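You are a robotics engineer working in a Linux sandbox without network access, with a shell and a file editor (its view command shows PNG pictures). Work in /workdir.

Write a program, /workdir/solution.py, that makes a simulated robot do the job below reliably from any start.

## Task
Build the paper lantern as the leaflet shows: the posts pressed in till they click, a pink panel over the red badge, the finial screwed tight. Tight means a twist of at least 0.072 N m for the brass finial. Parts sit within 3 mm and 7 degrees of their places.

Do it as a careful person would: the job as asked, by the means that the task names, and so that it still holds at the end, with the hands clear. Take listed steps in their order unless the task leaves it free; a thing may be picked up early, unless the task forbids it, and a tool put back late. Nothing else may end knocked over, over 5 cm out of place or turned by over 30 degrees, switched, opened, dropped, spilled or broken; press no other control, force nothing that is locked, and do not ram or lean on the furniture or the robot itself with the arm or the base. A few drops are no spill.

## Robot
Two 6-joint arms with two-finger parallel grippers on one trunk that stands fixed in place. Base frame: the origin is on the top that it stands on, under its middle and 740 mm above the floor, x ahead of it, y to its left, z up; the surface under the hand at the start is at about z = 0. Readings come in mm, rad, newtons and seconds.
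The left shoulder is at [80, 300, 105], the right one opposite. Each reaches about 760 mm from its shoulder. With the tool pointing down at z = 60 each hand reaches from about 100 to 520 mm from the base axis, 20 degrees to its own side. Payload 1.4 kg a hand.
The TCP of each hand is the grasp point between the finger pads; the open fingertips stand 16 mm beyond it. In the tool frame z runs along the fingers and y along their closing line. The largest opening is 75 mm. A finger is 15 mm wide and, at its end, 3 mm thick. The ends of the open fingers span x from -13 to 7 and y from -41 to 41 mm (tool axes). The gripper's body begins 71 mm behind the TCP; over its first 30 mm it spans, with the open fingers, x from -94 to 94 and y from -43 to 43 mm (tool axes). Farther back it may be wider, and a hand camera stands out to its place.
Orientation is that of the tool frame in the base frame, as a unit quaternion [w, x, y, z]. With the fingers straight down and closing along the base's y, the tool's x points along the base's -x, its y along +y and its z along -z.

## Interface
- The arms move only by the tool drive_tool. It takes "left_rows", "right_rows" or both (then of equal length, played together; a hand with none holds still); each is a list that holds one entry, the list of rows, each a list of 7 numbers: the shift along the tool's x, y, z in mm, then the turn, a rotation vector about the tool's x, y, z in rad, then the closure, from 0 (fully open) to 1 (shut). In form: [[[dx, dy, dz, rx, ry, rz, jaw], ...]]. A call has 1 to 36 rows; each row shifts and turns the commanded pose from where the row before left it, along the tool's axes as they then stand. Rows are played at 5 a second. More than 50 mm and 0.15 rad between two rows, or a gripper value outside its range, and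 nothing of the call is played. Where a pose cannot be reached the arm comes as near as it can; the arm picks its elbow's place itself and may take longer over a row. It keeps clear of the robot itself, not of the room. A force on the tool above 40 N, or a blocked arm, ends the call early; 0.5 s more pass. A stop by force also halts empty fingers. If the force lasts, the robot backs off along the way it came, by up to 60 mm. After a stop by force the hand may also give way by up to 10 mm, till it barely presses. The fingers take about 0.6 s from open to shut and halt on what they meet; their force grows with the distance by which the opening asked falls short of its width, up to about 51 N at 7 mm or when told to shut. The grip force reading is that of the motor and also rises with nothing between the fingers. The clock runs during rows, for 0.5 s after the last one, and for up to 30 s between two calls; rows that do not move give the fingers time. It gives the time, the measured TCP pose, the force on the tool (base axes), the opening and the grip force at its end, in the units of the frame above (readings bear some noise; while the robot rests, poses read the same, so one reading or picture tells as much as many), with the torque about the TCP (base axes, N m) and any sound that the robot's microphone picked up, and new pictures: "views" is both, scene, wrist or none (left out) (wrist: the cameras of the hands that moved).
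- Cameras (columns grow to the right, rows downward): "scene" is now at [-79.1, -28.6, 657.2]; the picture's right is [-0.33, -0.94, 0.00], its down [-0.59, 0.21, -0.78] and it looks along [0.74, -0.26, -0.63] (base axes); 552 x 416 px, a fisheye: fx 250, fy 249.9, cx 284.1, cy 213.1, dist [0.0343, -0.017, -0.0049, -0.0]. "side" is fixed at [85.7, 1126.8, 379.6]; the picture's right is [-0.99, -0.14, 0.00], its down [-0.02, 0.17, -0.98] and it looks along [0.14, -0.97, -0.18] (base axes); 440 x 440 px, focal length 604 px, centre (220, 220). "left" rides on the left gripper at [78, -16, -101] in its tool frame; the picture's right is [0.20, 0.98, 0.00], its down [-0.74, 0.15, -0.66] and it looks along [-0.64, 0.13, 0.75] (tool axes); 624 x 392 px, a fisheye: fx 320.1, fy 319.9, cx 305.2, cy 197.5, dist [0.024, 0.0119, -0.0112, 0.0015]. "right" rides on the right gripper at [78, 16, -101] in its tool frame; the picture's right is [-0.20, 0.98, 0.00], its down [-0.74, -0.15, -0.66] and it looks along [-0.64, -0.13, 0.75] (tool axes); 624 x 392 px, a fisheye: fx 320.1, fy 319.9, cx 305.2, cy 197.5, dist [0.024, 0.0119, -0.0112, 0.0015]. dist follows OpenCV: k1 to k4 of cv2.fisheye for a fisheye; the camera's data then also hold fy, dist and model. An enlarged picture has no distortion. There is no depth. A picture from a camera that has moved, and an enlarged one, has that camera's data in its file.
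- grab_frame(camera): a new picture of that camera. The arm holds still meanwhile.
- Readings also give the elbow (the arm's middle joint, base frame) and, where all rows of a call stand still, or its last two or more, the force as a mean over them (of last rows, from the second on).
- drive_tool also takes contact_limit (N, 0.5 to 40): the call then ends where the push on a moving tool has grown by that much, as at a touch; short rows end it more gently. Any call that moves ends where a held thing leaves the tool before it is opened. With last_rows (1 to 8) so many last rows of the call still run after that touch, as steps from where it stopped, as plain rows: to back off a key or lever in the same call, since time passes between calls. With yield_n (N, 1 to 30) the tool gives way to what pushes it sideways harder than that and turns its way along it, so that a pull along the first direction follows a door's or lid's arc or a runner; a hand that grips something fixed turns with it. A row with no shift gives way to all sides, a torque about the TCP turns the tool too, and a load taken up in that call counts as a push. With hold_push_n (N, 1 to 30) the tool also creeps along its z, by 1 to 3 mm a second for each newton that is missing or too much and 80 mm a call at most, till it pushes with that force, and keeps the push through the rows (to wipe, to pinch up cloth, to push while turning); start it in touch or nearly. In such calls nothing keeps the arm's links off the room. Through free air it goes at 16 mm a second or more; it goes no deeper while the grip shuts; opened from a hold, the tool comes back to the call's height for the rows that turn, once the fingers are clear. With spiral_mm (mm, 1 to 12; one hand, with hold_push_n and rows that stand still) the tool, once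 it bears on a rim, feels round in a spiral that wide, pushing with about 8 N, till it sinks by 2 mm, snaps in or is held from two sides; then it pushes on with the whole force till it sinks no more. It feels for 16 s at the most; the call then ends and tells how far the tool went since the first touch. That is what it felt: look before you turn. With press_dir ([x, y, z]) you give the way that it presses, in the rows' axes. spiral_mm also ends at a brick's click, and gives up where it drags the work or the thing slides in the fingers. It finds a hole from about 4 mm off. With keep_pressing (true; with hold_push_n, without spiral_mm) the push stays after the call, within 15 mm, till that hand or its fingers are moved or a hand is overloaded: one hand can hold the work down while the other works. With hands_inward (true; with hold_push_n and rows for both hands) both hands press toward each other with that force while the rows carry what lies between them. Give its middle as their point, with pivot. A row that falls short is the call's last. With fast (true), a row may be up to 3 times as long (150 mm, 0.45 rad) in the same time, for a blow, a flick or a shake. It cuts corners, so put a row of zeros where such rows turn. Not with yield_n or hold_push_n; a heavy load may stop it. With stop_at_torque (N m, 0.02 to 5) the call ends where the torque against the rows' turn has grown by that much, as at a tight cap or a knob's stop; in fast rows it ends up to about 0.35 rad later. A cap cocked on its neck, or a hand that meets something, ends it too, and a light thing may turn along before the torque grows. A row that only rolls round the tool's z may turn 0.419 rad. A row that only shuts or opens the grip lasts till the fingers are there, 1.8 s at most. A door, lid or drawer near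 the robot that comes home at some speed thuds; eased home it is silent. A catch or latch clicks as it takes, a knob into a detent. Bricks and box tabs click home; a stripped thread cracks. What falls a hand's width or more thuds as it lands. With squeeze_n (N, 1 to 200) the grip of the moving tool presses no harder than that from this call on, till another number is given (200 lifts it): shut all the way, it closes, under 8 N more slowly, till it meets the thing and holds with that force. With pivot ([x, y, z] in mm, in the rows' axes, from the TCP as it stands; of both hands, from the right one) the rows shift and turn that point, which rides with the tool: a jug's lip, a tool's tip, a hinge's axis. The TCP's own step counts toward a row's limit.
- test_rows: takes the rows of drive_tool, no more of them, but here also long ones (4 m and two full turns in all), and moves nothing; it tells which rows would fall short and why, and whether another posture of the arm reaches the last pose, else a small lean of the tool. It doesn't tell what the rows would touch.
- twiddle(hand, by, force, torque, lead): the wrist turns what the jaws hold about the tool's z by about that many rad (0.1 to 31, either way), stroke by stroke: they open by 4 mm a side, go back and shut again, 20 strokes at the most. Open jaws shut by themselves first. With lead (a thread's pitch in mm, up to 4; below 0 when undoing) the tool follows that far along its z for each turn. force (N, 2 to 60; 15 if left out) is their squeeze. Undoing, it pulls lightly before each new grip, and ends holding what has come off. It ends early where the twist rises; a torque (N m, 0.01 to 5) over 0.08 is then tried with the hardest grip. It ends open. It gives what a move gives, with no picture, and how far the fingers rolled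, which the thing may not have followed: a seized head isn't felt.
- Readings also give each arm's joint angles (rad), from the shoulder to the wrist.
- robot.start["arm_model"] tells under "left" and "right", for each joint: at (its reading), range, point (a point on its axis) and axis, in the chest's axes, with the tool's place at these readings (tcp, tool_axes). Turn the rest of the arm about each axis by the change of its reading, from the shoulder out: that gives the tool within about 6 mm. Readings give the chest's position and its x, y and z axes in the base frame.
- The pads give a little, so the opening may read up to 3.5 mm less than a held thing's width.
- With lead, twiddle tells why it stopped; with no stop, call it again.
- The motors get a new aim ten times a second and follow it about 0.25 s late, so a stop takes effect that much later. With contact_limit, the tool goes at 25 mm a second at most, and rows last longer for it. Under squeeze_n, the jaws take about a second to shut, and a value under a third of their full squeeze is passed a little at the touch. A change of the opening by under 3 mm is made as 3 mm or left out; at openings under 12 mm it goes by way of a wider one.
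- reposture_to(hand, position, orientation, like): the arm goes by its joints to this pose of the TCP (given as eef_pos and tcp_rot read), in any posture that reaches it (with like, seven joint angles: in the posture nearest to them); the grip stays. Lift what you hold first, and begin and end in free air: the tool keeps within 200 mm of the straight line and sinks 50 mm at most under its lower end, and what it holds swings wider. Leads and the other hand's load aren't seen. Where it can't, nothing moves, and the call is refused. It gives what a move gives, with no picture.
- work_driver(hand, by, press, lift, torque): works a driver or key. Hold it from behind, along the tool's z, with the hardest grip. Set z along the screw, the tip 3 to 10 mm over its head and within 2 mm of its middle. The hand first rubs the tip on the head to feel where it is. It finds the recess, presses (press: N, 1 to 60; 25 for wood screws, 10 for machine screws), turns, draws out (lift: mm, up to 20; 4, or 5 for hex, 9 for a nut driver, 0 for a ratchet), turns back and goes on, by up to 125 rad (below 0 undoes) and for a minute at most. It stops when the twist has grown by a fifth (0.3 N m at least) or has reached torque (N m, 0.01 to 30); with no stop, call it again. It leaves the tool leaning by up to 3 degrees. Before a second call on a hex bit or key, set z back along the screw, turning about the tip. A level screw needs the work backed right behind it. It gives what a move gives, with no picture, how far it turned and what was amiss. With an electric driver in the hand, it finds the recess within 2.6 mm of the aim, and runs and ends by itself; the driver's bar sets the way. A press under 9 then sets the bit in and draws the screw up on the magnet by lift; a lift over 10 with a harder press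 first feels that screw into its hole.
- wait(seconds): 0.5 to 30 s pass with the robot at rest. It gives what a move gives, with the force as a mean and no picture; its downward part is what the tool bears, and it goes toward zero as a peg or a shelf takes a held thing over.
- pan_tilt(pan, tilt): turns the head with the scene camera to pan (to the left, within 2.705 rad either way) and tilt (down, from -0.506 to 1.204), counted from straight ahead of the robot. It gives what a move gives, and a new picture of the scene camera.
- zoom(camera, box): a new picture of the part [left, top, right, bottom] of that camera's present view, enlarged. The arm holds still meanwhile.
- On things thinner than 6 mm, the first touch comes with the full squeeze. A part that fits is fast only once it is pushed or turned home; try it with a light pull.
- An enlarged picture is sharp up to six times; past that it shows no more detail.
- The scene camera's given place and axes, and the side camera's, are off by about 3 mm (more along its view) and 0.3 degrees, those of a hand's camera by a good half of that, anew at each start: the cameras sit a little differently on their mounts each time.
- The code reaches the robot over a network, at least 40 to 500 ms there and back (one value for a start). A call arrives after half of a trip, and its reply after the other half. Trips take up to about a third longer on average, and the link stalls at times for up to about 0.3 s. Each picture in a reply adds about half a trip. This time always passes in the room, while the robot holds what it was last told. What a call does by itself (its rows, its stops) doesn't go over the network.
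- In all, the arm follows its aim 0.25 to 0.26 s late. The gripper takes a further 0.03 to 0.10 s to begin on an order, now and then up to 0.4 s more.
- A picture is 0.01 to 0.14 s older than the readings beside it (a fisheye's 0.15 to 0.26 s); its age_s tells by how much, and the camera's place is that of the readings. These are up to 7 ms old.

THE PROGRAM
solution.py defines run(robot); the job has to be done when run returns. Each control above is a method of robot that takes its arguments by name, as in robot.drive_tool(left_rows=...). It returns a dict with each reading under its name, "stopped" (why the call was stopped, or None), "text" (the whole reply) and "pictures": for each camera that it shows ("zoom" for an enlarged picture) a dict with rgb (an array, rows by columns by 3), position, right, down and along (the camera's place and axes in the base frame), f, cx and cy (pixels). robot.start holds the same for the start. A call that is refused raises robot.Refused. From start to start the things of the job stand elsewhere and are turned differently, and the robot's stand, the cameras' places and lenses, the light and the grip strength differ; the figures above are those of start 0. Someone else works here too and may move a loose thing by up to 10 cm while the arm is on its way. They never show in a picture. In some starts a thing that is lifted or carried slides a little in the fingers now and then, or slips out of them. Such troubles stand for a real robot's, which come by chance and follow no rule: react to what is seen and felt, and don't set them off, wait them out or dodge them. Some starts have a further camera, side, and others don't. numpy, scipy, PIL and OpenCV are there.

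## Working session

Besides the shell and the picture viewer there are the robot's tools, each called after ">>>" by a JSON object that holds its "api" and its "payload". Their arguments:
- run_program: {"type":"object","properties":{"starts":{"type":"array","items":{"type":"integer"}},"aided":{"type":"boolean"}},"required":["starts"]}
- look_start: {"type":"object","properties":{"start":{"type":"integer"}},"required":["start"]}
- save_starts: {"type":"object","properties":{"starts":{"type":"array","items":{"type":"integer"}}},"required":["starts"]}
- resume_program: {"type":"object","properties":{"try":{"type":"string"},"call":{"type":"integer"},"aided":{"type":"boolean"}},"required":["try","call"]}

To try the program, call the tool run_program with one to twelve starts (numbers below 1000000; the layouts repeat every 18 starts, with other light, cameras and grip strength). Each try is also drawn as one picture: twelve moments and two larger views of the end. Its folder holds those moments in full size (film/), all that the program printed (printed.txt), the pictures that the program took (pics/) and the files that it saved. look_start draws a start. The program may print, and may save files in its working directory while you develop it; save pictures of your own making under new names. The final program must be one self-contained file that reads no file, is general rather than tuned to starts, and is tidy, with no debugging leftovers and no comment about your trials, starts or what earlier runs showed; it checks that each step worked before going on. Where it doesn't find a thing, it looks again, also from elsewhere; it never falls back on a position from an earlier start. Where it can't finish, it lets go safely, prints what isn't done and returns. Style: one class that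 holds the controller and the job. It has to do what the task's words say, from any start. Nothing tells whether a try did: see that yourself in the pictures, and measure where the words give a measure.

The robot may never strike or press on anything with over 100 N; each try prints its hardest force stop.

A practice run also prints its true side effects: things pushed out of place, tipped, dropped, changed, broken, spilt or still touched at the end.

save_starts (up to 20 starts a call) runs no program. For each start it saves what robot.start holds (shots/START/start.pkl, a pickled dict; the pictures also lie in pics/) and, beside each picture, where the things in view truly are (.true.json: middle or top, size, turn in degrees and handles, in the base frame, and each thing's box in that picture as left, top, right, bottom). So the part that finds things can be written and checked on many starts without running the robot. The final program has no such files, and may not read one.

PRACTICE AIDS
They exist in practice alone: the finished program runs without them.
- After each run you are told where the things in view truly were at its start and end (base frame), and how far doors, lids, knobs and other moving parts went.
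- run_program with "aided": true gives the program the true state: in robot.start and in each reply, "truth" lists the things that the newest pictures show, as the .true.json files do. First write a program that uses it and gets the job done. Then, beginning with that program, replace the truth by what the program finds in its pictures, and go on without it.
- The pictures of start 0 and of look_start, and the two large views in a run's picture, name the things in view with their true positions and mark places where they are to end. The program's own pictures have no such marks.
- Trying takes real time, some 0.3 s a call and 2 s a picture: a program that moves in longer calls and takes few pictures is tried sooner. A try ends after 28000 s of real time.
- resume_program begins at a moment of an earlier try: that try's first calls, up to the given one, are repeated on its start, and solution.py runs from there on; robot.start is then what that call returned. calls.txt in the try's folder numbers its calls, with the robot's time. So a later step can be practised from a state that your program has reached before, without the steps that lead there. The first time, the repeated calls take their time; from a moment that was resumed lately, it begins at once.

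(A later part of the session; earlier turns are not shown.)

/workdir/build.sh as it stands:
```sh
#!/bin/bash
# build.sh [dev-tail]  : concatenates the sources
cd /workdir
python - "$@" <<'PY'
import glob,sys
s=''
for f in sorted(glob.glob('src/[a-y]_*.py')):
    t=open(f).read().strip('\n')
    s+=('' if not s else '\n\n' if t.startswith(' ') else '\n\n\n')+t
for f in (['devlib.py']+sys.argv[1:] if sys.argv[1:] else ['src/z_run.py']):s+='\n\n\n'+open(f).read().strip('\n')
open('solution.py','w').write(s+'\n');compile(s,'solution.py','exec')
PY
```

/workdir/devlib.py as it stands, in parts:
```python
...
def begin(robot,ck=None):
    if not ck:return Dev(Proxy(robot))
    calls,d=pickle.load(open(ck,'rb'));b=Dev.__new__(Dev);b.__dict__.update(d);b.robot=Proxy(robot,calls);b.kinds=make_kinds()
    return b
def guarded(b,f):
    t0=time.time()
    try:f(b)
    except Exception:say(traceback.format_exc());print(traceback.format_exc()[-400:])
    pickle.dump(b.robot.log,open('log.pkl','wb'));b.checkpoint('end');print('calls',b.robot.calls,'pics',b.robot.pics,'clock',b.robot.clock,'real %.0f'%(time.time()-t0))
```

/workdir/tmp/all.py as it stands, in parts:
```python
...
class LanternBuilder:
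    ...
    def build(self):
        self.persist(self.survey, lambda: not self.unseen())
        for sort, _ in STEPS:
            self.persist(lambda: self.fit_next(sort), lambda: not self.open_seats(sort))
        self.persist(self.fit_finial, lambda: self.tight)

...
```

```bash
cd /workdir && cat src/l_*.py src/m_*.py src/z_*.py devlib.py
```

```text
    # ------------------------------------------------------------ the finial

    def plan_stand_up(self, part):
        """An arm, a grip on the lying finial and a pose over the spare place, most upright.

        If it cannot be set upright, it is laid there with its knob toward the arm.
        """
        hold, T = HOLDS[part.kind], self.where(part.name)
        back, up = raised(-hold.back), raised(hold.lift)
        G = np.array([raised(9) @ tool_turn(flip * np.pi, (-1) ** flip * tilt * DEG) @ raised(-8)
                      for tilt in range(44, 130, 4) for flip in (0, 1)])
        tips = np.repeat([0, 10, 20, 30, 90], 24)
        P = (pose(self.spare + UP) @ np.tile(turns(24), (5, 1, 1))
             @ pose((12, 0, 0)) @ spin(1, tips * DEG) @ pose((-12, 0, 0)))
        slants = np.array([0, -7, 7, -14, 14])
        rolls = spin(2, np.arctan2(-T[2, 1], -T[2, 0]) + slants * DEG)
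        picks = T @ rolls @ G[:, None] @ raised(0)
        picks[..., 2, 3] += abs(slants) * .3
        puts = P @ G[:, None]
        blocks, best = self.obstacles([part.name]), None

        def costs(arm, T, floor):
            Q = joints_for(arm.foot.local, np.stack([T, T @ back, up @ T], 1))
            cost, hand = self.strain(arm, Q).max(1), hand_balls(arm.side, 34)
            for k in np.argsort(cost)[:min(40, np.isfinite(cost).sum())]:
                bulk, tips = (self.clearance(arm, Q[k], balls, blocks + [ground(floor)], False).min()
                              for balls in (hand[:36], hand))
                yield (cost[k] + 3 * max(12 - bulk, 0) if bulk > 4 and tips > -1.5 else np.inf), k

        for arm in self.arms.values():
            toward = P[:, :2, 2] @ unit(arm.foot.local[:2, 3] - self.spare[:2])
            awkward = .5 * tips + (tips == 90) * (90 - 30 * toward)
            for g in range(len(G)):
                take, r = min(((cost + 1.5 * abs(slants[r]), r) for cost, r
                               in costs(arm, picks[g], self.foot_of(part))), default=(np.inf, 0))
                if take < (best.cost if best else np.inf):
                    total, k = min(((take + cost + awkward[k], k) for cost, k
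                                    in costs(arm, puts[g], self.spare)), default=(np.inf, 0))
                    if total < (best.cost if best else np.inf):
                        best = Record(cost=total, arm=arm, grip=inv(T) @ picks[g, r],
                                      goal=P[k] @ inv(rolls[r]))
        return best

    def foot_of(self, part):
        """The lowest point of a part."""
        corners = apply(self.where(part.name), np.concatenate(self.kinds[part.kind].shape.solids))
        return corners[corners[:, 2].argmin()]

    def stand_up(self, part):
        plan, hold = self.plan_stand_up(part), HOLDS[part.kind]
        if not plan:
            raise Setback(f'no arm can take the {part.name}')
        arm = plan.arm
        if not self.ready(arm, part):
            return
        self.pick(part, arm, plan.grip)
        T = plan.goal @ inv(part.local)
        self.travel(arm, self.reach(arm, raised(hold.lift) @ T))
        self.glide(arm, raised(4) @ T, step=4)
        self.settle(arm, self.reach(arm, raised(4) @ T), 2)
        for sink in (2, 4, 6):
            if self.foot_of(part)[2] > self.spare[2] + .5:
                self.glide(arm, raised(-sink) @ T, step=2)
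        self.lose(part)
        self.draw_back(arm, wider=10)
        if self.confirm(self.snap(arm.side), part.kind, self.spare * [1, 1, 0]):
            del self.lost[part.name]

    def on_rod(self, height):
        return apply(self.where('frame'), (0, 0, 62 - ROD_TOP + height))

    def round_rod(self, strokes, headings, height):
        """The postures that hold the finial at this height of the rod from these headings."""
        level, x, z, _ = HOLDS['finial'].spots[0]
        return joints_for(strokes.arm.foot.local, pose(self.on_rod(height + level))
                          @ tool_turn(np.asarray(headings), strokes.tilt * DEG) @ pose((-x, 0, -z)))

    def plan_strokes(self):
        """Arms and tilts of the tool, best first, with the headings they sweep clockwise."""
        blocks, plans = self.obstacles(['finial', 'roof', 'frame']), []
        for arm in self.arms.values():
            outward = np.arctan2(*(self.on_rod(0) - arm.foot.local[:3, 3])[1::-1])
            headings = outward + np.arange(60, -61, -5) * DEG
            for tilt in range(16, 49, 4):
                plan = Record(arm=arm, tilt=tilt)
                Q = self.round_rod(plan, headings, ROD_TOP + HOVER)
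                easy = self.room(arm, Q) > .045
                if easy.any():
                    easy[easy] = self.clearance(arm, Q[easy], hand_balls(arm.side, 40), blocks, False) > 8
                if easy.sum() > 8:
                    plan.cost = 300 / easy.sum() + .5 * tilt + .5 * self.strain(arm, Q[easy]).mean()
                    plan.headings = np.linspace(*headings[easy][[0, -1]], 2 + int(easy.sum() * .6))
                    plans.append(plan)
        return sorted(plans, key=lambda plan: plan.cost)

    def sight_finial(self, arm):
        """Measures the lantern and, closely, the finial on it."""
        self.doubt(self.parts['base'], [.3, .3, 0, 0, 0, .005], self.where('base'))
        self.doubt(self.parts['roof'], [.5, .5, 0, 0, 0, .01])
        self.look('scene', ['roof', 'base', 'frame'], 140)
        return self.look(arm.side, ['finial', 'roof'], 45)[0]

    def set_on_rod(self, arm, strokes):
        """Sets the held finial on the rod, and knows it by the height that it sinks to."""
        part, grip = arm.load, inv(arm.load.local)
        turn = strokes.headings[0] - heading(self.where('base')) - np.arctan2(grip[1, 2], grip[0, 2])
        part.seat = pose(apply(inv(self.where('base')), self.on_rod(0)), (0, 0, turn))
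        arm.aside = 5.5 * unit(grip[:2, 1])
        self.travel(arm, self.over_seat(arm, ROD_TOP + HOVER + 5))
        self.doubt(part, [1, .1, 1, .004, .03, .004])
        for aside in [arm.aside] + FEELING:
            if not self.sight_finial(arm):
                raise Setback('the finial has moved in the fingers')
            arm.aside = np.array(aside, float)
            self.line_up(arm, ROD_TOP + 4, .7 + .2 * length(arm.aside))
            self.lower(arm, 1)
            self.look(arm.side, ['roof', 'finial'])
            if length(arm.aside) > 5:
                self.rests_on('finial', 62, 'frame', level=1)
            elif self.height(part) < ROD_TOP - 1.1:
                return
            self.lower(arm, ROD_TOP + HOVER)
        raise Setback('the finial does not go on the rod')

    def stroke(self, strokes, height):
        """Turns the gripped finial by one stroke and lets go. Tells if it ran freely."""
        arm = strokes.arm
        try:
            self.follow(arm, self.round_rod(strokes, strokes.headings, height - 2), stop_at_torque=.09)
            return True
        except Setback:
            return False
        finally:
            self.set_jaws(arm, 33)

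    def grip_on_rod(self, strokes, start, height, squeeze):
        """Swings the open hand round the finial to a heading and grips it there."""
        arm = strokes.arm
        now = start + wrap(np.arctan2(*self.where(arm.side)[1::-1, 2]) - start)
        Q = self.round_rod(strokes, np.linspace(now, start, 2 + int(abs(start - now) / .13)), height + .5)
        self.follow(arm, Q)
        self.settle(arm, Q[-1], 1.3)
        if squeeze:
            self.set_jaws(arm, 0, squeeze_n=squeeze)
            if abs(arm.width - HOLDS['finial'].width) > 3:
                raise Setback('the finial is not in the fingers')

    def twist_at(self, strokes, heading, height):
        """Turns to this heading; returns the torque that the hand then reads round the rod."""
        arm = strokes.arm
        reply = self.follow(arm, self.round_rod(strokes, [heading], height), rest=2)
        lever = (self.where(arm.side)[:3, 3] - self.on_rod(0)) / 1000
        return reply[arm.side + '_wrist_torque'][2] + np.cross(lever, arm.force)[2]

    def tighten(self, strokes, height):
        """Turns in small steps till the twist, less that of the empty hand, is well over the mark."""
        start, *headings = strokes.headings.mean() + np.arange(12, -13, -3) * DEG
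        self.grip_on_rod(strokes, start, height, 0)
        idle = np.mean([self.twist_at(strokes, heading, height) for heading in headings[:6]][1:])
        for squeeze in (20, 28):
            self.grip_on_rod(strokes, start, height, squeeze)
            twists = [0]
            for heading in headings:
                twists.append(self.twist_at(strokes, heading, height - 3) - idle)
                if min(twists[-2:]) > 1.5 * TIGHT:
                    break
            self.set_jaws(strokes.arm, 33)
            if min(twists[-2:]) > 1.5 * TIGHT or max(twists) < TIGHT:
                return max(twists) > TIGHT
        return False

    def screw_down(self, strokes):
        """Works the finial down the rod from the open hand that stands round it, till it is tight."""
        arm, part = strokes.arm, self.parts['finial']
        fall = PITCH * abs(strokes.headings[0] - strokes.headings[-1]) / (2 * np.pi)
        for count in range(int(1.6 * ROD_TOP / fall)):
            if count % 4 == 0:
                self.doubt(part, [.3, .3, .7, .005, .005, 0])
                if self.sight_finial(arm) is False:
                    raise Setback('the finial is not on the rod')
            height = max(self.height(part), 0)
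            self.grip_on_rod(strokes, strokes.headings[0], height, 18)
            if self.stroke(strokes, height) and self.height(part) > -.6:
                part.local = part.local @ raised(-fall)
            elif height < 2 and self.tighten(strokes, 0):
                part.local[2, 3] = part.seat[2, 3]
                return
        raise Setback('the finial does not get tight')

    def fit_finial(self):
        """Takes the next step with the finial: stands it up, takes it, sets it on or screws it down."""
        part, hold = self.parts['finial'], HOLDS['finial']
        if part.parent is None and lean(self.where('finial')) > .5:
            return self.stand_up(part)
        if part.parent is None:
            for self.strokes in self.plan_strokes():
                plan = self.plan(part, pose(self.on_rod(0)), [self.strokes.arm.side], [self.strokes.tilt] * 3)
                if plan:
                    return self.ready(plan.arm, part) and self.pick(part, plan.arm, plan.grip)
            raise Setback('no arm can put the finial on the rod')
        strokes, arm = self.strokes, self.strokes.arm
        if arm.load:
            self.set_on_rod(arm, strokes)
            arm.load = None
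            self.attach(part, 'base', part.seat @ raised(self.height(part)), [.3, .3, .5, .01, .01, .02])
            self.stroke(strokes, self.height(part) - 1)
        else:
            T = tool_at(arm.foot.local, self.round_rod(strokes, strokes.headings[0], self.height(part)))
            arm.jaw = 1 - hold.opening / 75
            self.travel(arm, self.reach(arm, T @ raised(-hold.back)))
            self.sight_finial(arm)
            arm.hold = hold
            self.glide(arm, T)
        self.screw_down(strokes)
        self.tight = True

    # ------------------------------------------------------------ the job

    def open_seats(self, sort):
        taken = [part.seat[:3, 3] for part in self.parts.values() if part.parent == 'base']
        return [seat for seat in dict(STEPS)[sort]
                if not any(length(seat[:3, 3] - place) < 1 for place in taken)]

    def choose(self, sort):
        """The open seat that is hardest to reach, with the best part and plan for it."""
        loose = [part for part in self.parts.values() if part.sort == sort and part.parent != 'base']
        seats, choices = self.open_seats(sort), []
        for part in loose:
            if part.parent is None and part.seat is not None and length(self.off_seat(part)[:2]) < 10:
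                loose, seats = [part], [part.seat]
        for seat in seats:
            plans = [(self.plan(part, self.where('base') @ seat), part) for part in loose]
            plans = [(plan, part, seat @ plan.turn) for plan, part in plans if plan]
            if plans:
                choices.append(min(plans, key=lambda choice: choice[0].cost))
        if not choices:
            raise Setback(f'no arm can put a {sort} in its place')
        return max(choices, key=lambda choice: choice[0].cost)

    def ready(self, arm, part):
        """Clears the way for an arm. Tells if it knows its errors; if not, it learns them now."""
        self.make_way(arm, part.name, 'base')
        if arm.calibrated:
            return True
        self.calibrate(arm)
        return False

    def fit_next(self, sort):
        for arm in self.arms.values():
            if arm.load:
                return self.place(arm)
        plan, part, seat = self.choose(sort)
        if self.ready(plan.arm, part):
            part.seat, part.let_go = seat, plan.let_go
            self.pick(part, plan.arm, plan.grip)

    def recover(self):
        """Frees the empty hands and looks for what is lost."""
        for arm in self.arms.values():
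            if arm.hold and not arm.load:
                self.draw_back(arm)
        for name, place in list(self.lost.items()):
            self.find_again(self.nodes[name], place)
            del self.lost[name]

    def persist(self, step, done):
        """Repeats a step till it is done, through some setbacks."""
        setbacks = 0
        while self.lost or not done():
            try:
                self.recover()
                if not done():
                    step()
            except Setback as setback:
                print(setback)
                setbacks += setback.weight
                if setbacks > 7:
                    raise

    def build(self):
        self.persist(self.survey, lambda: not self.unseen())
        for sort, _ in STEPS:
            self.persist(lambda: self.fit_next(sort), lambda: not self.open_seats(sort))
        self.persist(self.fit_finial, lambda: self.tight)

    def stand_clear(self, arm):
        if arm.load:
            self.put_back(arm)
        if arm.hold:
            self.draw_back(arm)
        if 'base' in self.parts:
            self.make_way(self.other(arm), 'base')

    def run(self):
        try:
            self.build()
            print('The lantern is built.')
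        except Setback as setback:
            print('The lantern is not finished:', setback)
        for arm in self.arms.values():
            try:
                self.stand_clear(arm)
            except Setback as setback:
                print(setback)
def run(robot):
    LanternBuilder(robot).run()
import pickle,glob,json,time,traceback,os
np.set_printoptions(precision=2,suppress=True,linewidth=200)
NAMES={'lantern base':'base','lantern panel':'panel','battery tea light':'light','top frame':'frame','lantern roof':'roof','lantern post':'post','brass finial':'finial'}
LOGF=open('log.txt','w')
def say(*a):print(*a,file=LOGF,flush=True)
def vals(a):return ' '.join('%.1f'%v for v in a)
def g6(d):return vals(d[:3])+' | '+vals(d[3:]/DEG)
class Proxy:
    def __init__(s,robot,calls=0):s.r=robot;s.start=robot.start;s.Refused=robot.Refused;s.calls=calls;s.log=[];s.clock=0;s.truth=[];s.pics=0
    def __getattr__(s,n):
        f=getattr(s.r,n)
        def g(**k):
            r=f(**k);s.calls+=1;s.clock=r.get('clock',s.clock);s.last=r;s.pics+=len(r.get('pictures',{}))
            if r.get('truth'):s.truth=r['truth']
            s.log.append((s.calls,n,k,{a:b for a,b in r.items() if a not in('pictures','truth')}))
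            extra=[l for l in r['text'].split('\n') if any(w in l.lower() for w in('sound','heard','stop','click','thud','crack','short','microph'))]
            if extra:say('   #%d'%s.calls,n,extra)
            return r
        return g
class Dev(LanternBuilder):
    def tag(s):return '#%d t%.0f'%(s.robot.calls,s.robot.clock)
    def measure(s,picture,name,*a,**k):
        before=s.relation(picture['node'],name)[0];global LASTFIT;LASTFIT=None;t0=time.process_time()
        r=super().measure(picture,name,*a,**k);f=LASTFIT
        if f:
            say('  ',s.tag(),'see',picture['node'],name,r,'sc %.2f sh %d su %.0f'%(f.score,f.shown,f.surprise),'d',g6(gap(before,s.relation(picture['node'],name)[0])),'cpu %.2f'%(time.process_time()-t0))
            if 'draw' not in picture:picture['draw']=(255*(picture['rgb']/255.)**.7).astype(np.uint8)
            for u in f.line.pixels[::2]:cv2.circle(picture['draw'],tuple(np.round(u).astype(int)),0,(0,255,0) if r else (255,0,0),-1)
            cv2.imwrite('fit_%03d%s.jpg'%(s.robot.calls,picture['node'][0]),picture['draw'][...,::-1],[1,92])
        return r
    def follow(s,arm,Q,*a,**k):
        r=super().follow(arm,Q,*a,**k)
        say('  ',s.tag(),arm.side[0],'move',len(Q),'at',vals(s.where(arm.side)[:3,3]),'qerr',vals((s.posture(arm)-Q[-1])*1e3),'way',arm.way.astype(int),'trim',vals(arm.trim*1e3),'off',vals(s.where(arm.side)[:3,3]-tool_at(arm.foot.local,Q[-1])[:3,3]),'F',vals(arm.force),'w',arm.width)
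        return r
    def lower(s,arm,*a,**k):
        super().lower(arm,*a,**k);s.note('   lower',a,'rel',g6(gap(s.seat_of(arm.load),s.where(arm.load.name))))
    def line_up(s,arm,*a,**k):
        super().line_up(arm,*a,**k);s.note('   lined',arm.aside,'rel',g6(gap(s.seat_of(arm.load),s.where(arm.load.name))))
    def slot_in(s,arm,*a):
        r=super().slot_in(arm,*a);s.note('   SLOT',r,'rel',g6(s.off_seat(arm.load)));return r
    def measure_movable(s,pics,part,*a):
        before=part.local;r=super().measure_movable(pics,part,*a);d=gap(before,part.local)
        if length(d[:3])>2 or length(d[3:])>.025:s.note('=== MOVED',part.name,g6(d))
        return r
    def sight_finial(s,arm):
        r=super().sight_finial(arm);s.note('   sighted',r,'rel',g6(gap(s.seat_of(s.parts['finial']),s.where('finial'))));s.versus('finial');return r
    def stroke(s,st,h):
        r=super().stroke(st,h);s.note('   STROKE',r,'h %.2f'%h);return r
    def twist_at(s,st,hd,h):
        r=super().twist_at(st,hd,h);s.note('   TWIST %.3f'%r,'w',st.arm.width);return r
    def rests_on(s,name,*a,**k):
        before=s.where(name);super().rests_on(name,*a,**k);s.note('   rests',name,a,g6(gap(before,s.where(name))))
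    def sight_load(s,arm):
        r=super().sight_load(arm);s.note('   sighted',r,'rel',g6(gap(s.seat_of(arm.load),s.where(arm.load.name))));s.versus(arm.load.name);return r
    def pick(s,part,arm,grip,*a,**k):
        s.note('=== pick',part.name,arm.side,'tilt %.0f'%(np.arccos(-grip[2,2])/DEG),'z %.0f'%grip[2,3]);return super().pick(part,arm,grip,*a,**k)
    def lose(s,part):
        s.note('=== LOSE',part.name);s.versus(part.name);super().lose(part)
    def recover(s):
        if s.lost:s.checkpoint('lost%d'%s.robot.calls)
        super().recover()
    def place(s,arm,*a,**k):
        part=arm.load;s.note('=== place',part.name);super().place(arm,*a,**k)
        s.note('placed',part.name,g6(gap(part.seat,part.local)));s.versus(part.name);s.checkpoint(part.name.replace(' ',''))
    def note(s,*a):say(s.tag(),*a)
    def versus(s,name):
        k=s.parts[name].kind;m=s.middle(name);c=[t for t in s.robot.truth if NAMES.get(t['name'])==k]
        if c:
            t=min(c,key=lambda t:length(t['centre']-m));say('   truth',name,t['centre'],t['yaw'],t['tilt'],'est',vals(m),'%.1f %.1f'%(heading(s.where(name))/DEG,lean(s.where(name))/DEG))
    def checkpoint(s,tag):
        r=s.robot;s.robot=None;pickle.dump((r.calls,s.__dict__),open('ck_%s.pkl'%tag,'wb'));s.robot=r;s.note('checkpoint',tag,'call',r.calls)
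    def fit_loose(s,picture,kind,place):
        f=super().fit_loose(picture,kind,place)
        s.note('   loose',kind,picture['node'],'f%d'%picture['f'],vals(place),f and 'merit %.2f score %.2f share %.2f at %s lean %.0f'%(f.merit,f.score,f.share,vals(f.T[:3,3]),lean(f.T)/DEG));return f
_fo=fit_outline
def fit_outline(*a,**k):
    global LASTFIT
    LASTFIT=_fo(*a,**k);return LASTFIT
_print=print
def print(*a,**k):
    _print(*a,**k)
    if 'file' not in k:_print('=== PRINT',*a,file=LOGF,flush=True)
def begin(robot,ck=None):
    if not ck:return Dev(Proxy(robot))
    calls,d=pickle.load(open(ck,'rb'));b=Dev.__new__(Dev);b.__dict__.update(d);b.robot=Proxy(robot,calls);b.kinds=make_kinds()
    return b
def guarded(b,f):
    t0=time.time()
    try:f(b)
    except Exception:say(traceback.format_exc());print(traceback.format_exc()[-400:])
    pickle.dump(b.robot.log,open('log.pkl','wb'));b.checkpoint('end');print('calls',b.robot.calls,'pics',b.robot.pics,'clock',b.robot.clock,'real %.0f'%(time.time()-t0))
```

```bash
cd /workdir && grep -E "checkpoint" runs/023_start0/log.txt runs/023_start2/log.txt runs/023_start4/log.txt | head -40; cat > rs.sh <<'E'
#!/bin/bash
# rs.sh RUN CK [expr]: builds a resume tail
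cat > /workdir/tmp/tail.py <<P
def run(robot):guarded(begin(robot,'/workdir/runs/$1/ck_$2.pkl'),lambda b:${3:-b.run()})
P
/workdir/build.sh tmp/tail.py
grep "checkpoint $2 " /workdir/runs/$1/log.txt
E
chmod +x rs.sh; ./rs.sh 023_start0 post4
```

```text
runs/023_start0/log.txt:#84 t192 checkpoint light call 84
runs/023_start0/log.txt:#107 t235 checkpoint post1 call 107
runs/023_start0/log.txt:#130 t279 checkpoint post2 call 130
runs/023_start0/log.txt:#173 t360 checkpoint post3 call 173
runs/023_start0/log.txt:#213 t456 checkpoint post4 call 213
runs/023_start0/log.txt:#759 t1508 checkpoint end call 759
runs/023_start2/log.txt:#58 t105 checkpoint light call 58
runs/023_start2/log.txt:#80 t139 checkpoint post1 call 80
runs/023_start2/log.txt:#110 t185 checkpoint post2 call 110
runs/023_start2/log.txt:#133 t221 checkpoint post3 call 133
runs/023_start2/log.txt:#195 t334 checkpoint post4 call 195
runs/023_start2/log.txt:#222 t389 checkpoint pinkpanel1 call 222
runs/023_start2/log.txt:#262 t460 checkpoint pinkpanel2 call 262
runs/023_start2/log.txt:#1005 t1588 checkpoint end call 1005
runs/023_start4/log.txt:#59 t129 checkpoint lost59 call 59
runs/023_start4/log.txt:#87 t180 checkpoint light call 87
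runs/023_start4/log.txt:#116 t227 checkpoint post1 call 116
runs/023_start4/log.txt:#136 t260 checkpoint post2 call 136
runs/023_start4/log.txt:#160 t301 checkpoint post3 call 160
runs/023_start4/log.txt:#182 t337 checkpoint post4 call 182
runs/023_start4/log.txt:#224 t428 checkpoint pinkpanel1 call 224
runs/023_start4/log.txt:#255 t494 checkpoint pinkpanel2 call 255
runs/023_start4/log.txt:#283 t544 checkpoint greenpanel3 call 283
runs/023_start4/log.txt:#423 t770 checkpoint lost423 call 423
runs/023_start4/log.txt:#455 t812 checkpoint lost455 call 455
runs/023_start4/log.txt:#486 t855 checkpoint end call 486
#213 t456 checkpoint post4 call 213
```

```bash
cd /workdir && python - <<'E'
s=open('devlib.py').read()
s=s.replace("            r=f(**k);s.calls+=1;","            if s.calls>=LIMIT[0]:raise RuntimeError('call limit')\n            r=f(**k);s.calls+=1;")
s=s.replace("class Proxy:","LIMIT=[1100]\nclass Proxy:")
open('devlib.py','w').write(s)
E
cat > rs.sh <<'E'
#!/bin/bash
# rs.sh RUN CK LIMIT [expr]: builds a resume tail
cat > /workdir/tmp/tail.py <<P
LIMIT[0]=$3
def run(robot):guarded(begin(robot,'/workdir/runs/$1/ck_$2.pkl'),lambda b:${4:-b.run()})
P
/workdir/build.sh tmp/tail.py
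grep "checkpoint $2 " /workdir/runs/$1/log.txt
E
./rs.sh 023_start0 post4 400
```

```text
#213 t456 checkpoint post4 call 213
```

>>> {"api": "resume_program", "payload": {"try": "023_start0", "call": 213, "aided": true}}

```text
start 0: the program ran to its end; ended at 865 s after 187 calls; force stops 0; side effects: lantern finial is still touched; picture: runs/024_start0/film.png
truly, at the start (base frame, mm): lantern base middle [268.0, -136.0, 13.0], turned -97.0 degrees; lantern panel middle [210.0, 110.0, 63.0], turned -82.0 degrees; lantern panel middle [349.0, 130.0, 63.0], turned -82.0 degrees; lantern panel middle [280.0, 120.0, 63.0], turned -82.0 degrees; lantern panel middle [418.0, 141.0, 63.0], turned -82.0 degrees; battery tea light middle [474.0, -384.0, 32.0], turned -89.0 degrees; top frame middle [232.0, -405.0, 39.0], turned -56.0 degrees; lantern roof middle [407.0, -483.0, 34.0], turned -170.0 degrees; lantern post middle [225.0, -1.0, 77.0], turned -82.0 degrees; lantern post middle [294.0, 9.0, 77.0], turned -82.0 degrees; lantern post middle [363.0, 19.0, 77.0], turned -82.0 degrees; lantern post middle [433.0, 30.0, 77.0], turned -82.0 degrees; brass finial middle [403.0, -665.0, 12.0], turned -108.0 degrees; tea towel middle [326.0, 367.0, 21.0], its own corners [[207.0, 438.0, 7.0], [207.0, 282.0, 19.0], [443.0, 296.0, 7.0], [443.0, 437.0, 7.0]], 32% lying open; linen tray middle [325.0, 365.0, 20.0], turned -90.0 degrees; teapot lid middle [646.0, 297.0, 129.0], turned -70.0 degrees
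truly, at the end (base frame, mm): lantern base middle [268.0, -136.0, 13.0], turned -97.0 degrees; lantern panel middle [311.0, -140.0, 81.0], turned -97.0 degrees; lantern panel middle [273.0, -94.0, 81.0], turned 173.0 degrees; lantern panel middle [225.0, -132.0, 81.0], turned -97.0 degrees; lantern panel middle [263.0, -179.0, 81.0], turned 173.0 degrees; battery tea light middle [269.0, -137.0, 38.0], turned 38.0 degrees; top frame middle [268.0, -136.0, 169.0], turned 84.0 degrees; lantern roof middle [268.0, -136.0, 167.0], turned 174.0 degrees; lantern post middle [316.0, -98.0, 81.0], turned 173.0 degrees; lantern post middle [221.0, -174.0, 81.0], turned -97.0 degrees; lantern post middle [306.0, -184.0, 81.0], turned -97.0 degrees; lantern post middle [230.0, -88.0, 81.0], turned 173.0 degrees; brass finial middle [387.0, -466.0, 20.0], turned 50.0 degrees; roof board middle [355.0, -450.0, 4.0], turned -90.0 degrees; biscuit tin middle [630.0, -690.0, 43.0], turned -86.0 degrees; lid middle [630.0, -690.0, 88.0], turned -86.0 degrees
ons)
  File "solution.py", line 1036, in play
    reply = self.take(self.robot.drive_tool(**{arm.side + '_rows': [rows]}, **options))
                      ~~~~~~~~~~~~~~~~~~~~~^^^^^^^^^^^^^^^^^^^^^^^^^^^^^^^^^^^^^^^^^^^
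  File "solution.py", line 1977, in g
    if s.calls>=LIMIT[0]:raise RuntimeError('call limit')
                         ^^^^^^^^^^^^^^^^^^^^^^^^^^^^^^^^
RuntimeError: call limit

calls 400 pics 51 clock 864.7 real 528
```

```bash
cd /workdir; grep -E "===|placed|truth|lower|lined|sighted|SLOT|STROKE|TWIST|heard" runs/024_start0/log.txt | cut -c1-170
```

```text
#215 t468 === pick pink panel 1 right tilt 32 z 80
#222 t488 === place pink panel 1
#226 t495 === MOVED pink panel 1 0.4 -0.1 2.4 | -0.0 -0.1 -0.1
#226 t495    sighted True rel 2.5 3.6 128.1 | 0.1 8.9 -0.0
   truth pink panel 1 [312.0, -152.0, 209.0] -97.0 9 est 312.5 -151.4 208.7 -96.7 8.9
#228 t502    lined [0. 0.] rel -2.3 -0.3 121.2 | -0.3 9.2 -0.2
#229 t505    SLOT True rel -1.1 0.4 99.2 | 0.3 2.3 -0.1
#230 t507    lower (82,) rel -0.5 -0.5 82.0 | -0.1 -0.2 -0.0
#231 t510    lower (52,) rel -0.3 -0.5 50.7 | -0.2 -0.2 -0.0
#232 t512    lower (26,) rel -0.1 -0.6 26.0 | -0.2 -0.2 0.0
#233 t514    lower (np.int64(5),) rel -0.3 -0.3 4.9 | 0.0 -0.1 -0.1
#237 t518 placed pink panel 1 -0.3 -0.0 -0.1 | -0.1 -0.1 0.1
   truth pink panel 1 [311.0, -140.0, 81.0] -97.0 0 est 310.9 -139.6 81.1 -96.5 0.1
#237 t518 === pick pink panel 2 right tilt 32 z 95
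#245 t538 === place pink panel 2
#248 t542    sighted True rel -1.7 0.1 130.6 | -0.0 9.4 0.3
   truth pink panel 2 [224.0, -138.0, 211.0] -97.0 9 est 224.3 -137.4 210.9 -96.3 9.4
#253 t557    lined [0. 0.] rel -0.3 0.6 121.2 | 0.6 8.9 0.0
#254 t560    SLOT True rel -1.0 0.6 98.1 | -0.3 2.8 -0.0
#255 t562    lower (82,) rel -0.1 -0.3 82.2 | -0.5 0.1 0.0
#256 t564    lower (52,) rel -0.2 -0.8 50.9 | -0.4 -0.1 0.1
#257 t567    lower (26,) rel -0.7 -0.6 26.6 | -0.3 0.0 0.0
#258 t569    lower (np.int64(3),) rel -0.1 -1.0 3.3 | -0.5 -0.2 0.0
#262 t573 placed pink panel 2 0.4 -0.2 -0.2 | -0.1 0.2 0.1
   truth pink panel 2 [225.0, -132.0, 81.0] -97.0 0 est 225.0 -130.6 80.9 -96.5 0.2
#262 t573 === pick green panel 3 right tilt 36 z 95
#270 t592 === place green panel 3
#273 t597    sighted True rel 101.2 -96.8 215.0 | -35.5 -8.1 11.6
   truth green panel 3 [189.0, -18.0, 285.0] -173.0 36 est 189.3 -16.2 285.2 -173.2 36.4
#276 t604    sighted True rel 3.9 -4.7 123.3 | -0.0 8.6 0.6
   truth green panel 3 [260.0, -87.0, 204.0] 174.0 8 est 261.2 -86.2 203.9 174.0 8.6
#278 t611    lined [0. 0.] rel -1.8 -0.7 119.8 | 0.1 9.0 -0.5
#279 t614    SLOT True rel -1.7 -0.5 99.7 | 0.1 2.9 -0.4
#280 t616    lower (82,) rel -0.9 -0.3 81.9 | 0.3 0.0 -0.4
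#281 t618    lower (52,) rel -1.2 -0.1 52.6 | 0.2 0.1 -0.2
#282 t620    lower (26,) rel -0.5 0.1 25.8 | 0.6 0.1 0.1
#283 t623    lower (np.int64(3),) rel -0.6 0.7 3.3 | 0.8 -0.0 -0.1
#287 t627 placed green panel 3 0.0 0.0 0.0 | 0.0 0.0 0.0
   truth green panel 3 [273.0, -94.0, 81.0] 173.0 0 est 273.0 -92.1 81.2 173.4 0.1
#287 t627 === pick green panel 4 right tilt 52 z 96
#299 t653 === place green panel 4
#302 t659    sighted True rel 62.1 -77.6 192.9 | -23.3 5.2 12.5
   truth green panel 4 [205.0, -116.0, 269.0] -175.0 24 est 205.3 -115.1 269.2 -175.5 23.9
#305 t665    sighted True rel 0.9 -1.7 126.5 | 0.4 8.8 0.3
   truth green panel 4 [253.0, -176.0, 207.0] 174.0 9 est 253.6 -174.6 207.0 173.7 8.9
#307 t671    lined [0. 0.] rel -0.9 -0.4 120.2 | 0.3 8.7 0.2
#308 t675    SLOT True rel -0.8 -0.6 100.3 | -0.1 2.9 -0.2
#309 t677    lower (82,) rel -0.5 -0.4 81.1 | 0.1 0.2 -0.2
#310 t679    lower (52,) rel -0.2 0.5 50.7 | 0.1 0.1 -0.0
#311 t681    lower (26,) rel 0.0 -1.0 26.0 | -0.1 0.1 -0.1
#312 t683    lower (np.int64(3),) rel -0.7 0.4 1.9 | 0.2 0.2 -0.1
#316 t688 placed green panel 4 -0.0 0.0 0.0 | 0.0 0.0 0.0
   truth green panel 4 [263.0, -179.0, 81.0] 173.0 0 est 262.8 -177.8 81.1 173.4 0.1
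#316 t688 === pick frame right tilt 20 z 41
#327 t710 === place frame
#331 t719    sighted True rel -2.5 1.1 13.7 | -0.2 -0.4 -0.3
   truth frame [269.0, -133.0, 183.0] 83.0 0 est 269.5 -132.4 182.9 -96.9 0.4
#336 t733    lined [0. 0.] rel -0.8 0.5 11.0 | -0.0 0.1 0.2
#337 t735    lower (0,) rel -0.4 0.6 0.6 | 0.4 0.1 0.1
#338 t737    lower (np.int64(0),) rel -0.7 0.5 0.2 | 0.1 -0.0 -0.1
#344 t744 placed frame 0.1 0.1 0.3 | -0.1 -0.1 0.2
   truth frame [268.0, -136.0, 169.0] 84.0 0 est 267.8 -135.1 169.5 -96.4 0.1
#344 t744 === pick roof right tilt 44 z 54
#352 t763 === place roof
#356 t770 === MOVED roof -0.5 0.3 -2.3 | 0.2 0.4 -0.2
#356 t770    sighted True rel -1.1 3.8 62.8 | 0.2 0.6 0.2
   truth roof [267.0, -132.0, 229.0] 174.0 0 est 267.4 -131.3 229.4 -6.5 0.5
#359 t779    lined [0. 0.] rel 0.3 -0.2 64.4 | -0.0 -0.2 0.1
#360 t782    lower (49,) rel 0.1 1.1 49.1 | 0.4 -0.0 -0.3
#361 t784    lower (26,) rel -0.3 -0.5 26.5 | -0.0 0.1 -0.2
#362 t786    lower (np.int64(0),) rel -0.1 0.2 1.1 | -0.2 0.1 0.2
#368 t793 placed roof -0.0 0.3 0.3 | -0.0 0.2 0.1
   truth roof [268.0, -136.0, 167.0] 174.0 0 est 268.0 -134.7 166.9 -6.5 0.1
#368 t793 === pick finial right tilt 92 z 9
#384 t832 === LOSE finial
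   truth finial [384.0, -469.0, 21.0] 62.0 90 est 384.6 -468.7 17.6 173.0 89.9
#394 t849 === pick finial right tilt 44 z 15
    s.note('=== pick',part.name,arm.side,'tilt %.0f'%(np.arccos(-grip[2,2])/DEG),'z %.0f'%grip[2,3]);return super().pick(part,arm,grip,*a,**k)
=== PRINT ons)
=== PRINT calls 400 pics 51 clock 864.7 real 528
```

```bash
cd /workdir
cat > full.py <<'E'
LIMIT[0]=800
def run(robot):guarded(begin(robot),lambda b:b.run())
E
./build.sh full.py
```

```text
(no output)
```

>>> {"api": "run_program", "payload": {"starts": [4,5], "aided": true}}

```text
start 4: the program ran to its end; ended at 389 s after 207 calls; force stops 1, the hardest at 40 N; side effects: none; picture: runs/025_start4/film.png
truly, at the start (base frame, mm): lantern base middle [277.0, -168.0, 13.0], turned -82.0 degrees; lantern panel middle [234.0, 116.0, 63.0], turned -96.0 degrees; lantern panel middle [373.0, 102.0, 63.0], turned -96.0 degrees; lantern panel middle [304.0, 109.0, 63.0], turned -96.0 degrees; lantern panel middle [443.0, 95.0, 63.0], turned -96.0 degrees; battery tea light middle [349.0, -667.0, 24.0], turned -109.0 degrees; top frame middle [199.0, -443.0, 39.0], turned -47.0 degrees; lantern roof middle [430.0, -405.0, 34.0], turned -90.0 degrees; lantern post middle [221.0, 5.0, 77.0], turned -96.0 degrees; lantern post middle [291.0, -2.0, 77.0], turned -96.0 degrees; lantern post middle [360.0, -9.0, 77.0], turned -96.0 degrees; lantern post middle [430.0, -16.0, 77.0], turned -96.0 degrees; brass finial middle [293.0, -565.0, 20.0], turned -74.0 degrees; tea towel middle [326.0, 367.0, 21.0], its own corners [[207.0, 438.0, 7.0], [207.0, 282.0, 19.0], [443.0, 296.0, 7.0], [443.0, 437.0, 7.0]], 32% lying open; linen tray middle [325.0, 365.0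, 20.0], turned -90.0 degrees; roof board middle [355.0, -450.0, 4.0], turned -90.0 degrees
truly, at the end (base frame, mm): lantern base middle [283.0, -168.0, 13.0], turned -81.0 degrees; lantern panel middle [234.0, 116.0, 63.0], turned -96.0 degrees; lantern panel middle [373.0, 102.0, 63.0], turned -96.0 degrees; lantern panel middle [304.0, 109.0, 63.0], turned -96.0 degrees; lantern panel middle [443.0, 95.0, 63.0], turned -96.0 degrees; battery tea light middle [284.0, -167.0, 38.0], turned -41.0 degrees; top frame middle [199.0, -443.0, 39.0], turned -47.0 degrees; lantern roof middle [430.0, -405.0, 34.0], turned -90.0 degrees; lantern post middle [319.0, -118.0, 81.0], turned -171.0 degrees; lantern post middle [291.0, -2.0, 77.0], turned -96.0 degrees; lantern post middle [360.0, -9.0, 77.0], turned -96.0 degrees; lantern post middle [430.0, -16.0, 77.0], turned -96.0 degrees; brass finial middle [293.0, -565.0, 20.0], turned -74.0 degrees; post board middle [333.0, 66.0, 13.0], turned -96.0 degrees; leaflet middle [619.0, -191.0, 133.0], turned -91.0 degrees; roof board middle [355.0, -450.0, 4.0], turned -90.0 degrees
cannot find the frame, the light
the post 1 sits badly
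the right arm was stopped in row 3 (right hand): the force on the tool passed its limit at 40 N (the readings are from after the stop); the commanded pose is now the measured one
the base is not where it was
cannot find the base
cannot find the base
The lantern is not finished: cannot find the base
calls 207 pics 103 clock 389.1 real 584

start 5: the program ran to its end; ended at 1244 s after 617 calls; force stops 0; side effects: none; picture: runs/025_start5/film.png
truly, at the start (base frame, mm): lantern base middle [317.0, 249.0, 13.0], turned -88.0 degrees; lantern panel middle [240.0, 504.0, 63.0], turned -89.0 degrees; lantern panel middle [380.0, 507.0, 63.0], turned -89.0 degrees; lantern panel middle [310.0, 506.0, 63.0], turned -89.0 degrees; lantern panel middle [450.0, 508.0, 63.0], turned -89.0 degrees; battery tea light middle [461.0, -183.0, 28.0], turned -59.0 degrees; top frame middle [170.0, -24.0, 36.0], turned -93.0 degrees; lantern roof middle [346.0, 1.0, 34.0], turned 157.0 degrees; lantern post middle [241.0, 392.0, 77.0], turned -89.0 degrees; lantern post middle [311.0, 393.0, 77.0], turned -89.0 degrees; lantern post middle [381.0, 395.0, 77.0], turned -89.0 degrees; lantern post middle [451.0, 396.0, 77.0], turned -89.0 degrees; brass finial middle [492.0, -121.0, 20.0], turned -132.0 degrees; tea towel middle [326.0, 767.0, 21.0], its own corners [[207.0, 838.0, 7.0], [207.0, 682.0, 19.0], [443.0, 696.0, 7.0], [443.0, 837.0, 7.0]], 32% lying open; linen tray middle [325.0, 765.0, 20.0], turned -90.0 degrees; lid middle [630.0, -290.0, 88.0], turned -86.0 degrees
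truly, at the end (base frame, mm): lantern base middle [316.0, 248.0, 13.0], turned -88.0 degrees; lantern panel middle [273.0, 246.0, 81.0], turned 92.0 degrees; lantern panel middle [318.0, 205.0, 81.0], turned -178.0 degrees; lantern panel middle [359.0, 250.0, 81.0], turned 92.0 degrees; lantern panel middle [314.0, 291.0, 81.0], turned -177.0 degrees; battery tea light middle [317.0, 249.0, 38.0], turned 1.0 degrees; top frame middle [317.0, 248.0, 169.0], turned 91.0 degrees; lantern roof middle [317.0, 248.0, 167.0], turned -179.0 degrees; lantern post middle [358.0, 293.0, 81.0], turned -88.0 degrees; lantern post middle [361.0, 207.0, 81.0], turned -87.0 degrees; lantern post middle [275.0, 203.0, 81.0], turned -87.0 degrees; lantern post middle [272.0, 289.0, 81.0], turned -88.0 degrees; brass finial middle [317.0, 248.0, 207.0], turned 173.0 degrees; lid middle [630.0, -290.0, 88.0], turned -86.0 degrees; biscuit tin middle [630.0, -290.0, 43.0], turned -86.0 degrees; roof board middle [355.0, -50.0, 4.0], turned -90.0 degrees
the finial is not where it was
The lantern is built.
calls 617 pics 158 clock 1243.7 real 1851
```

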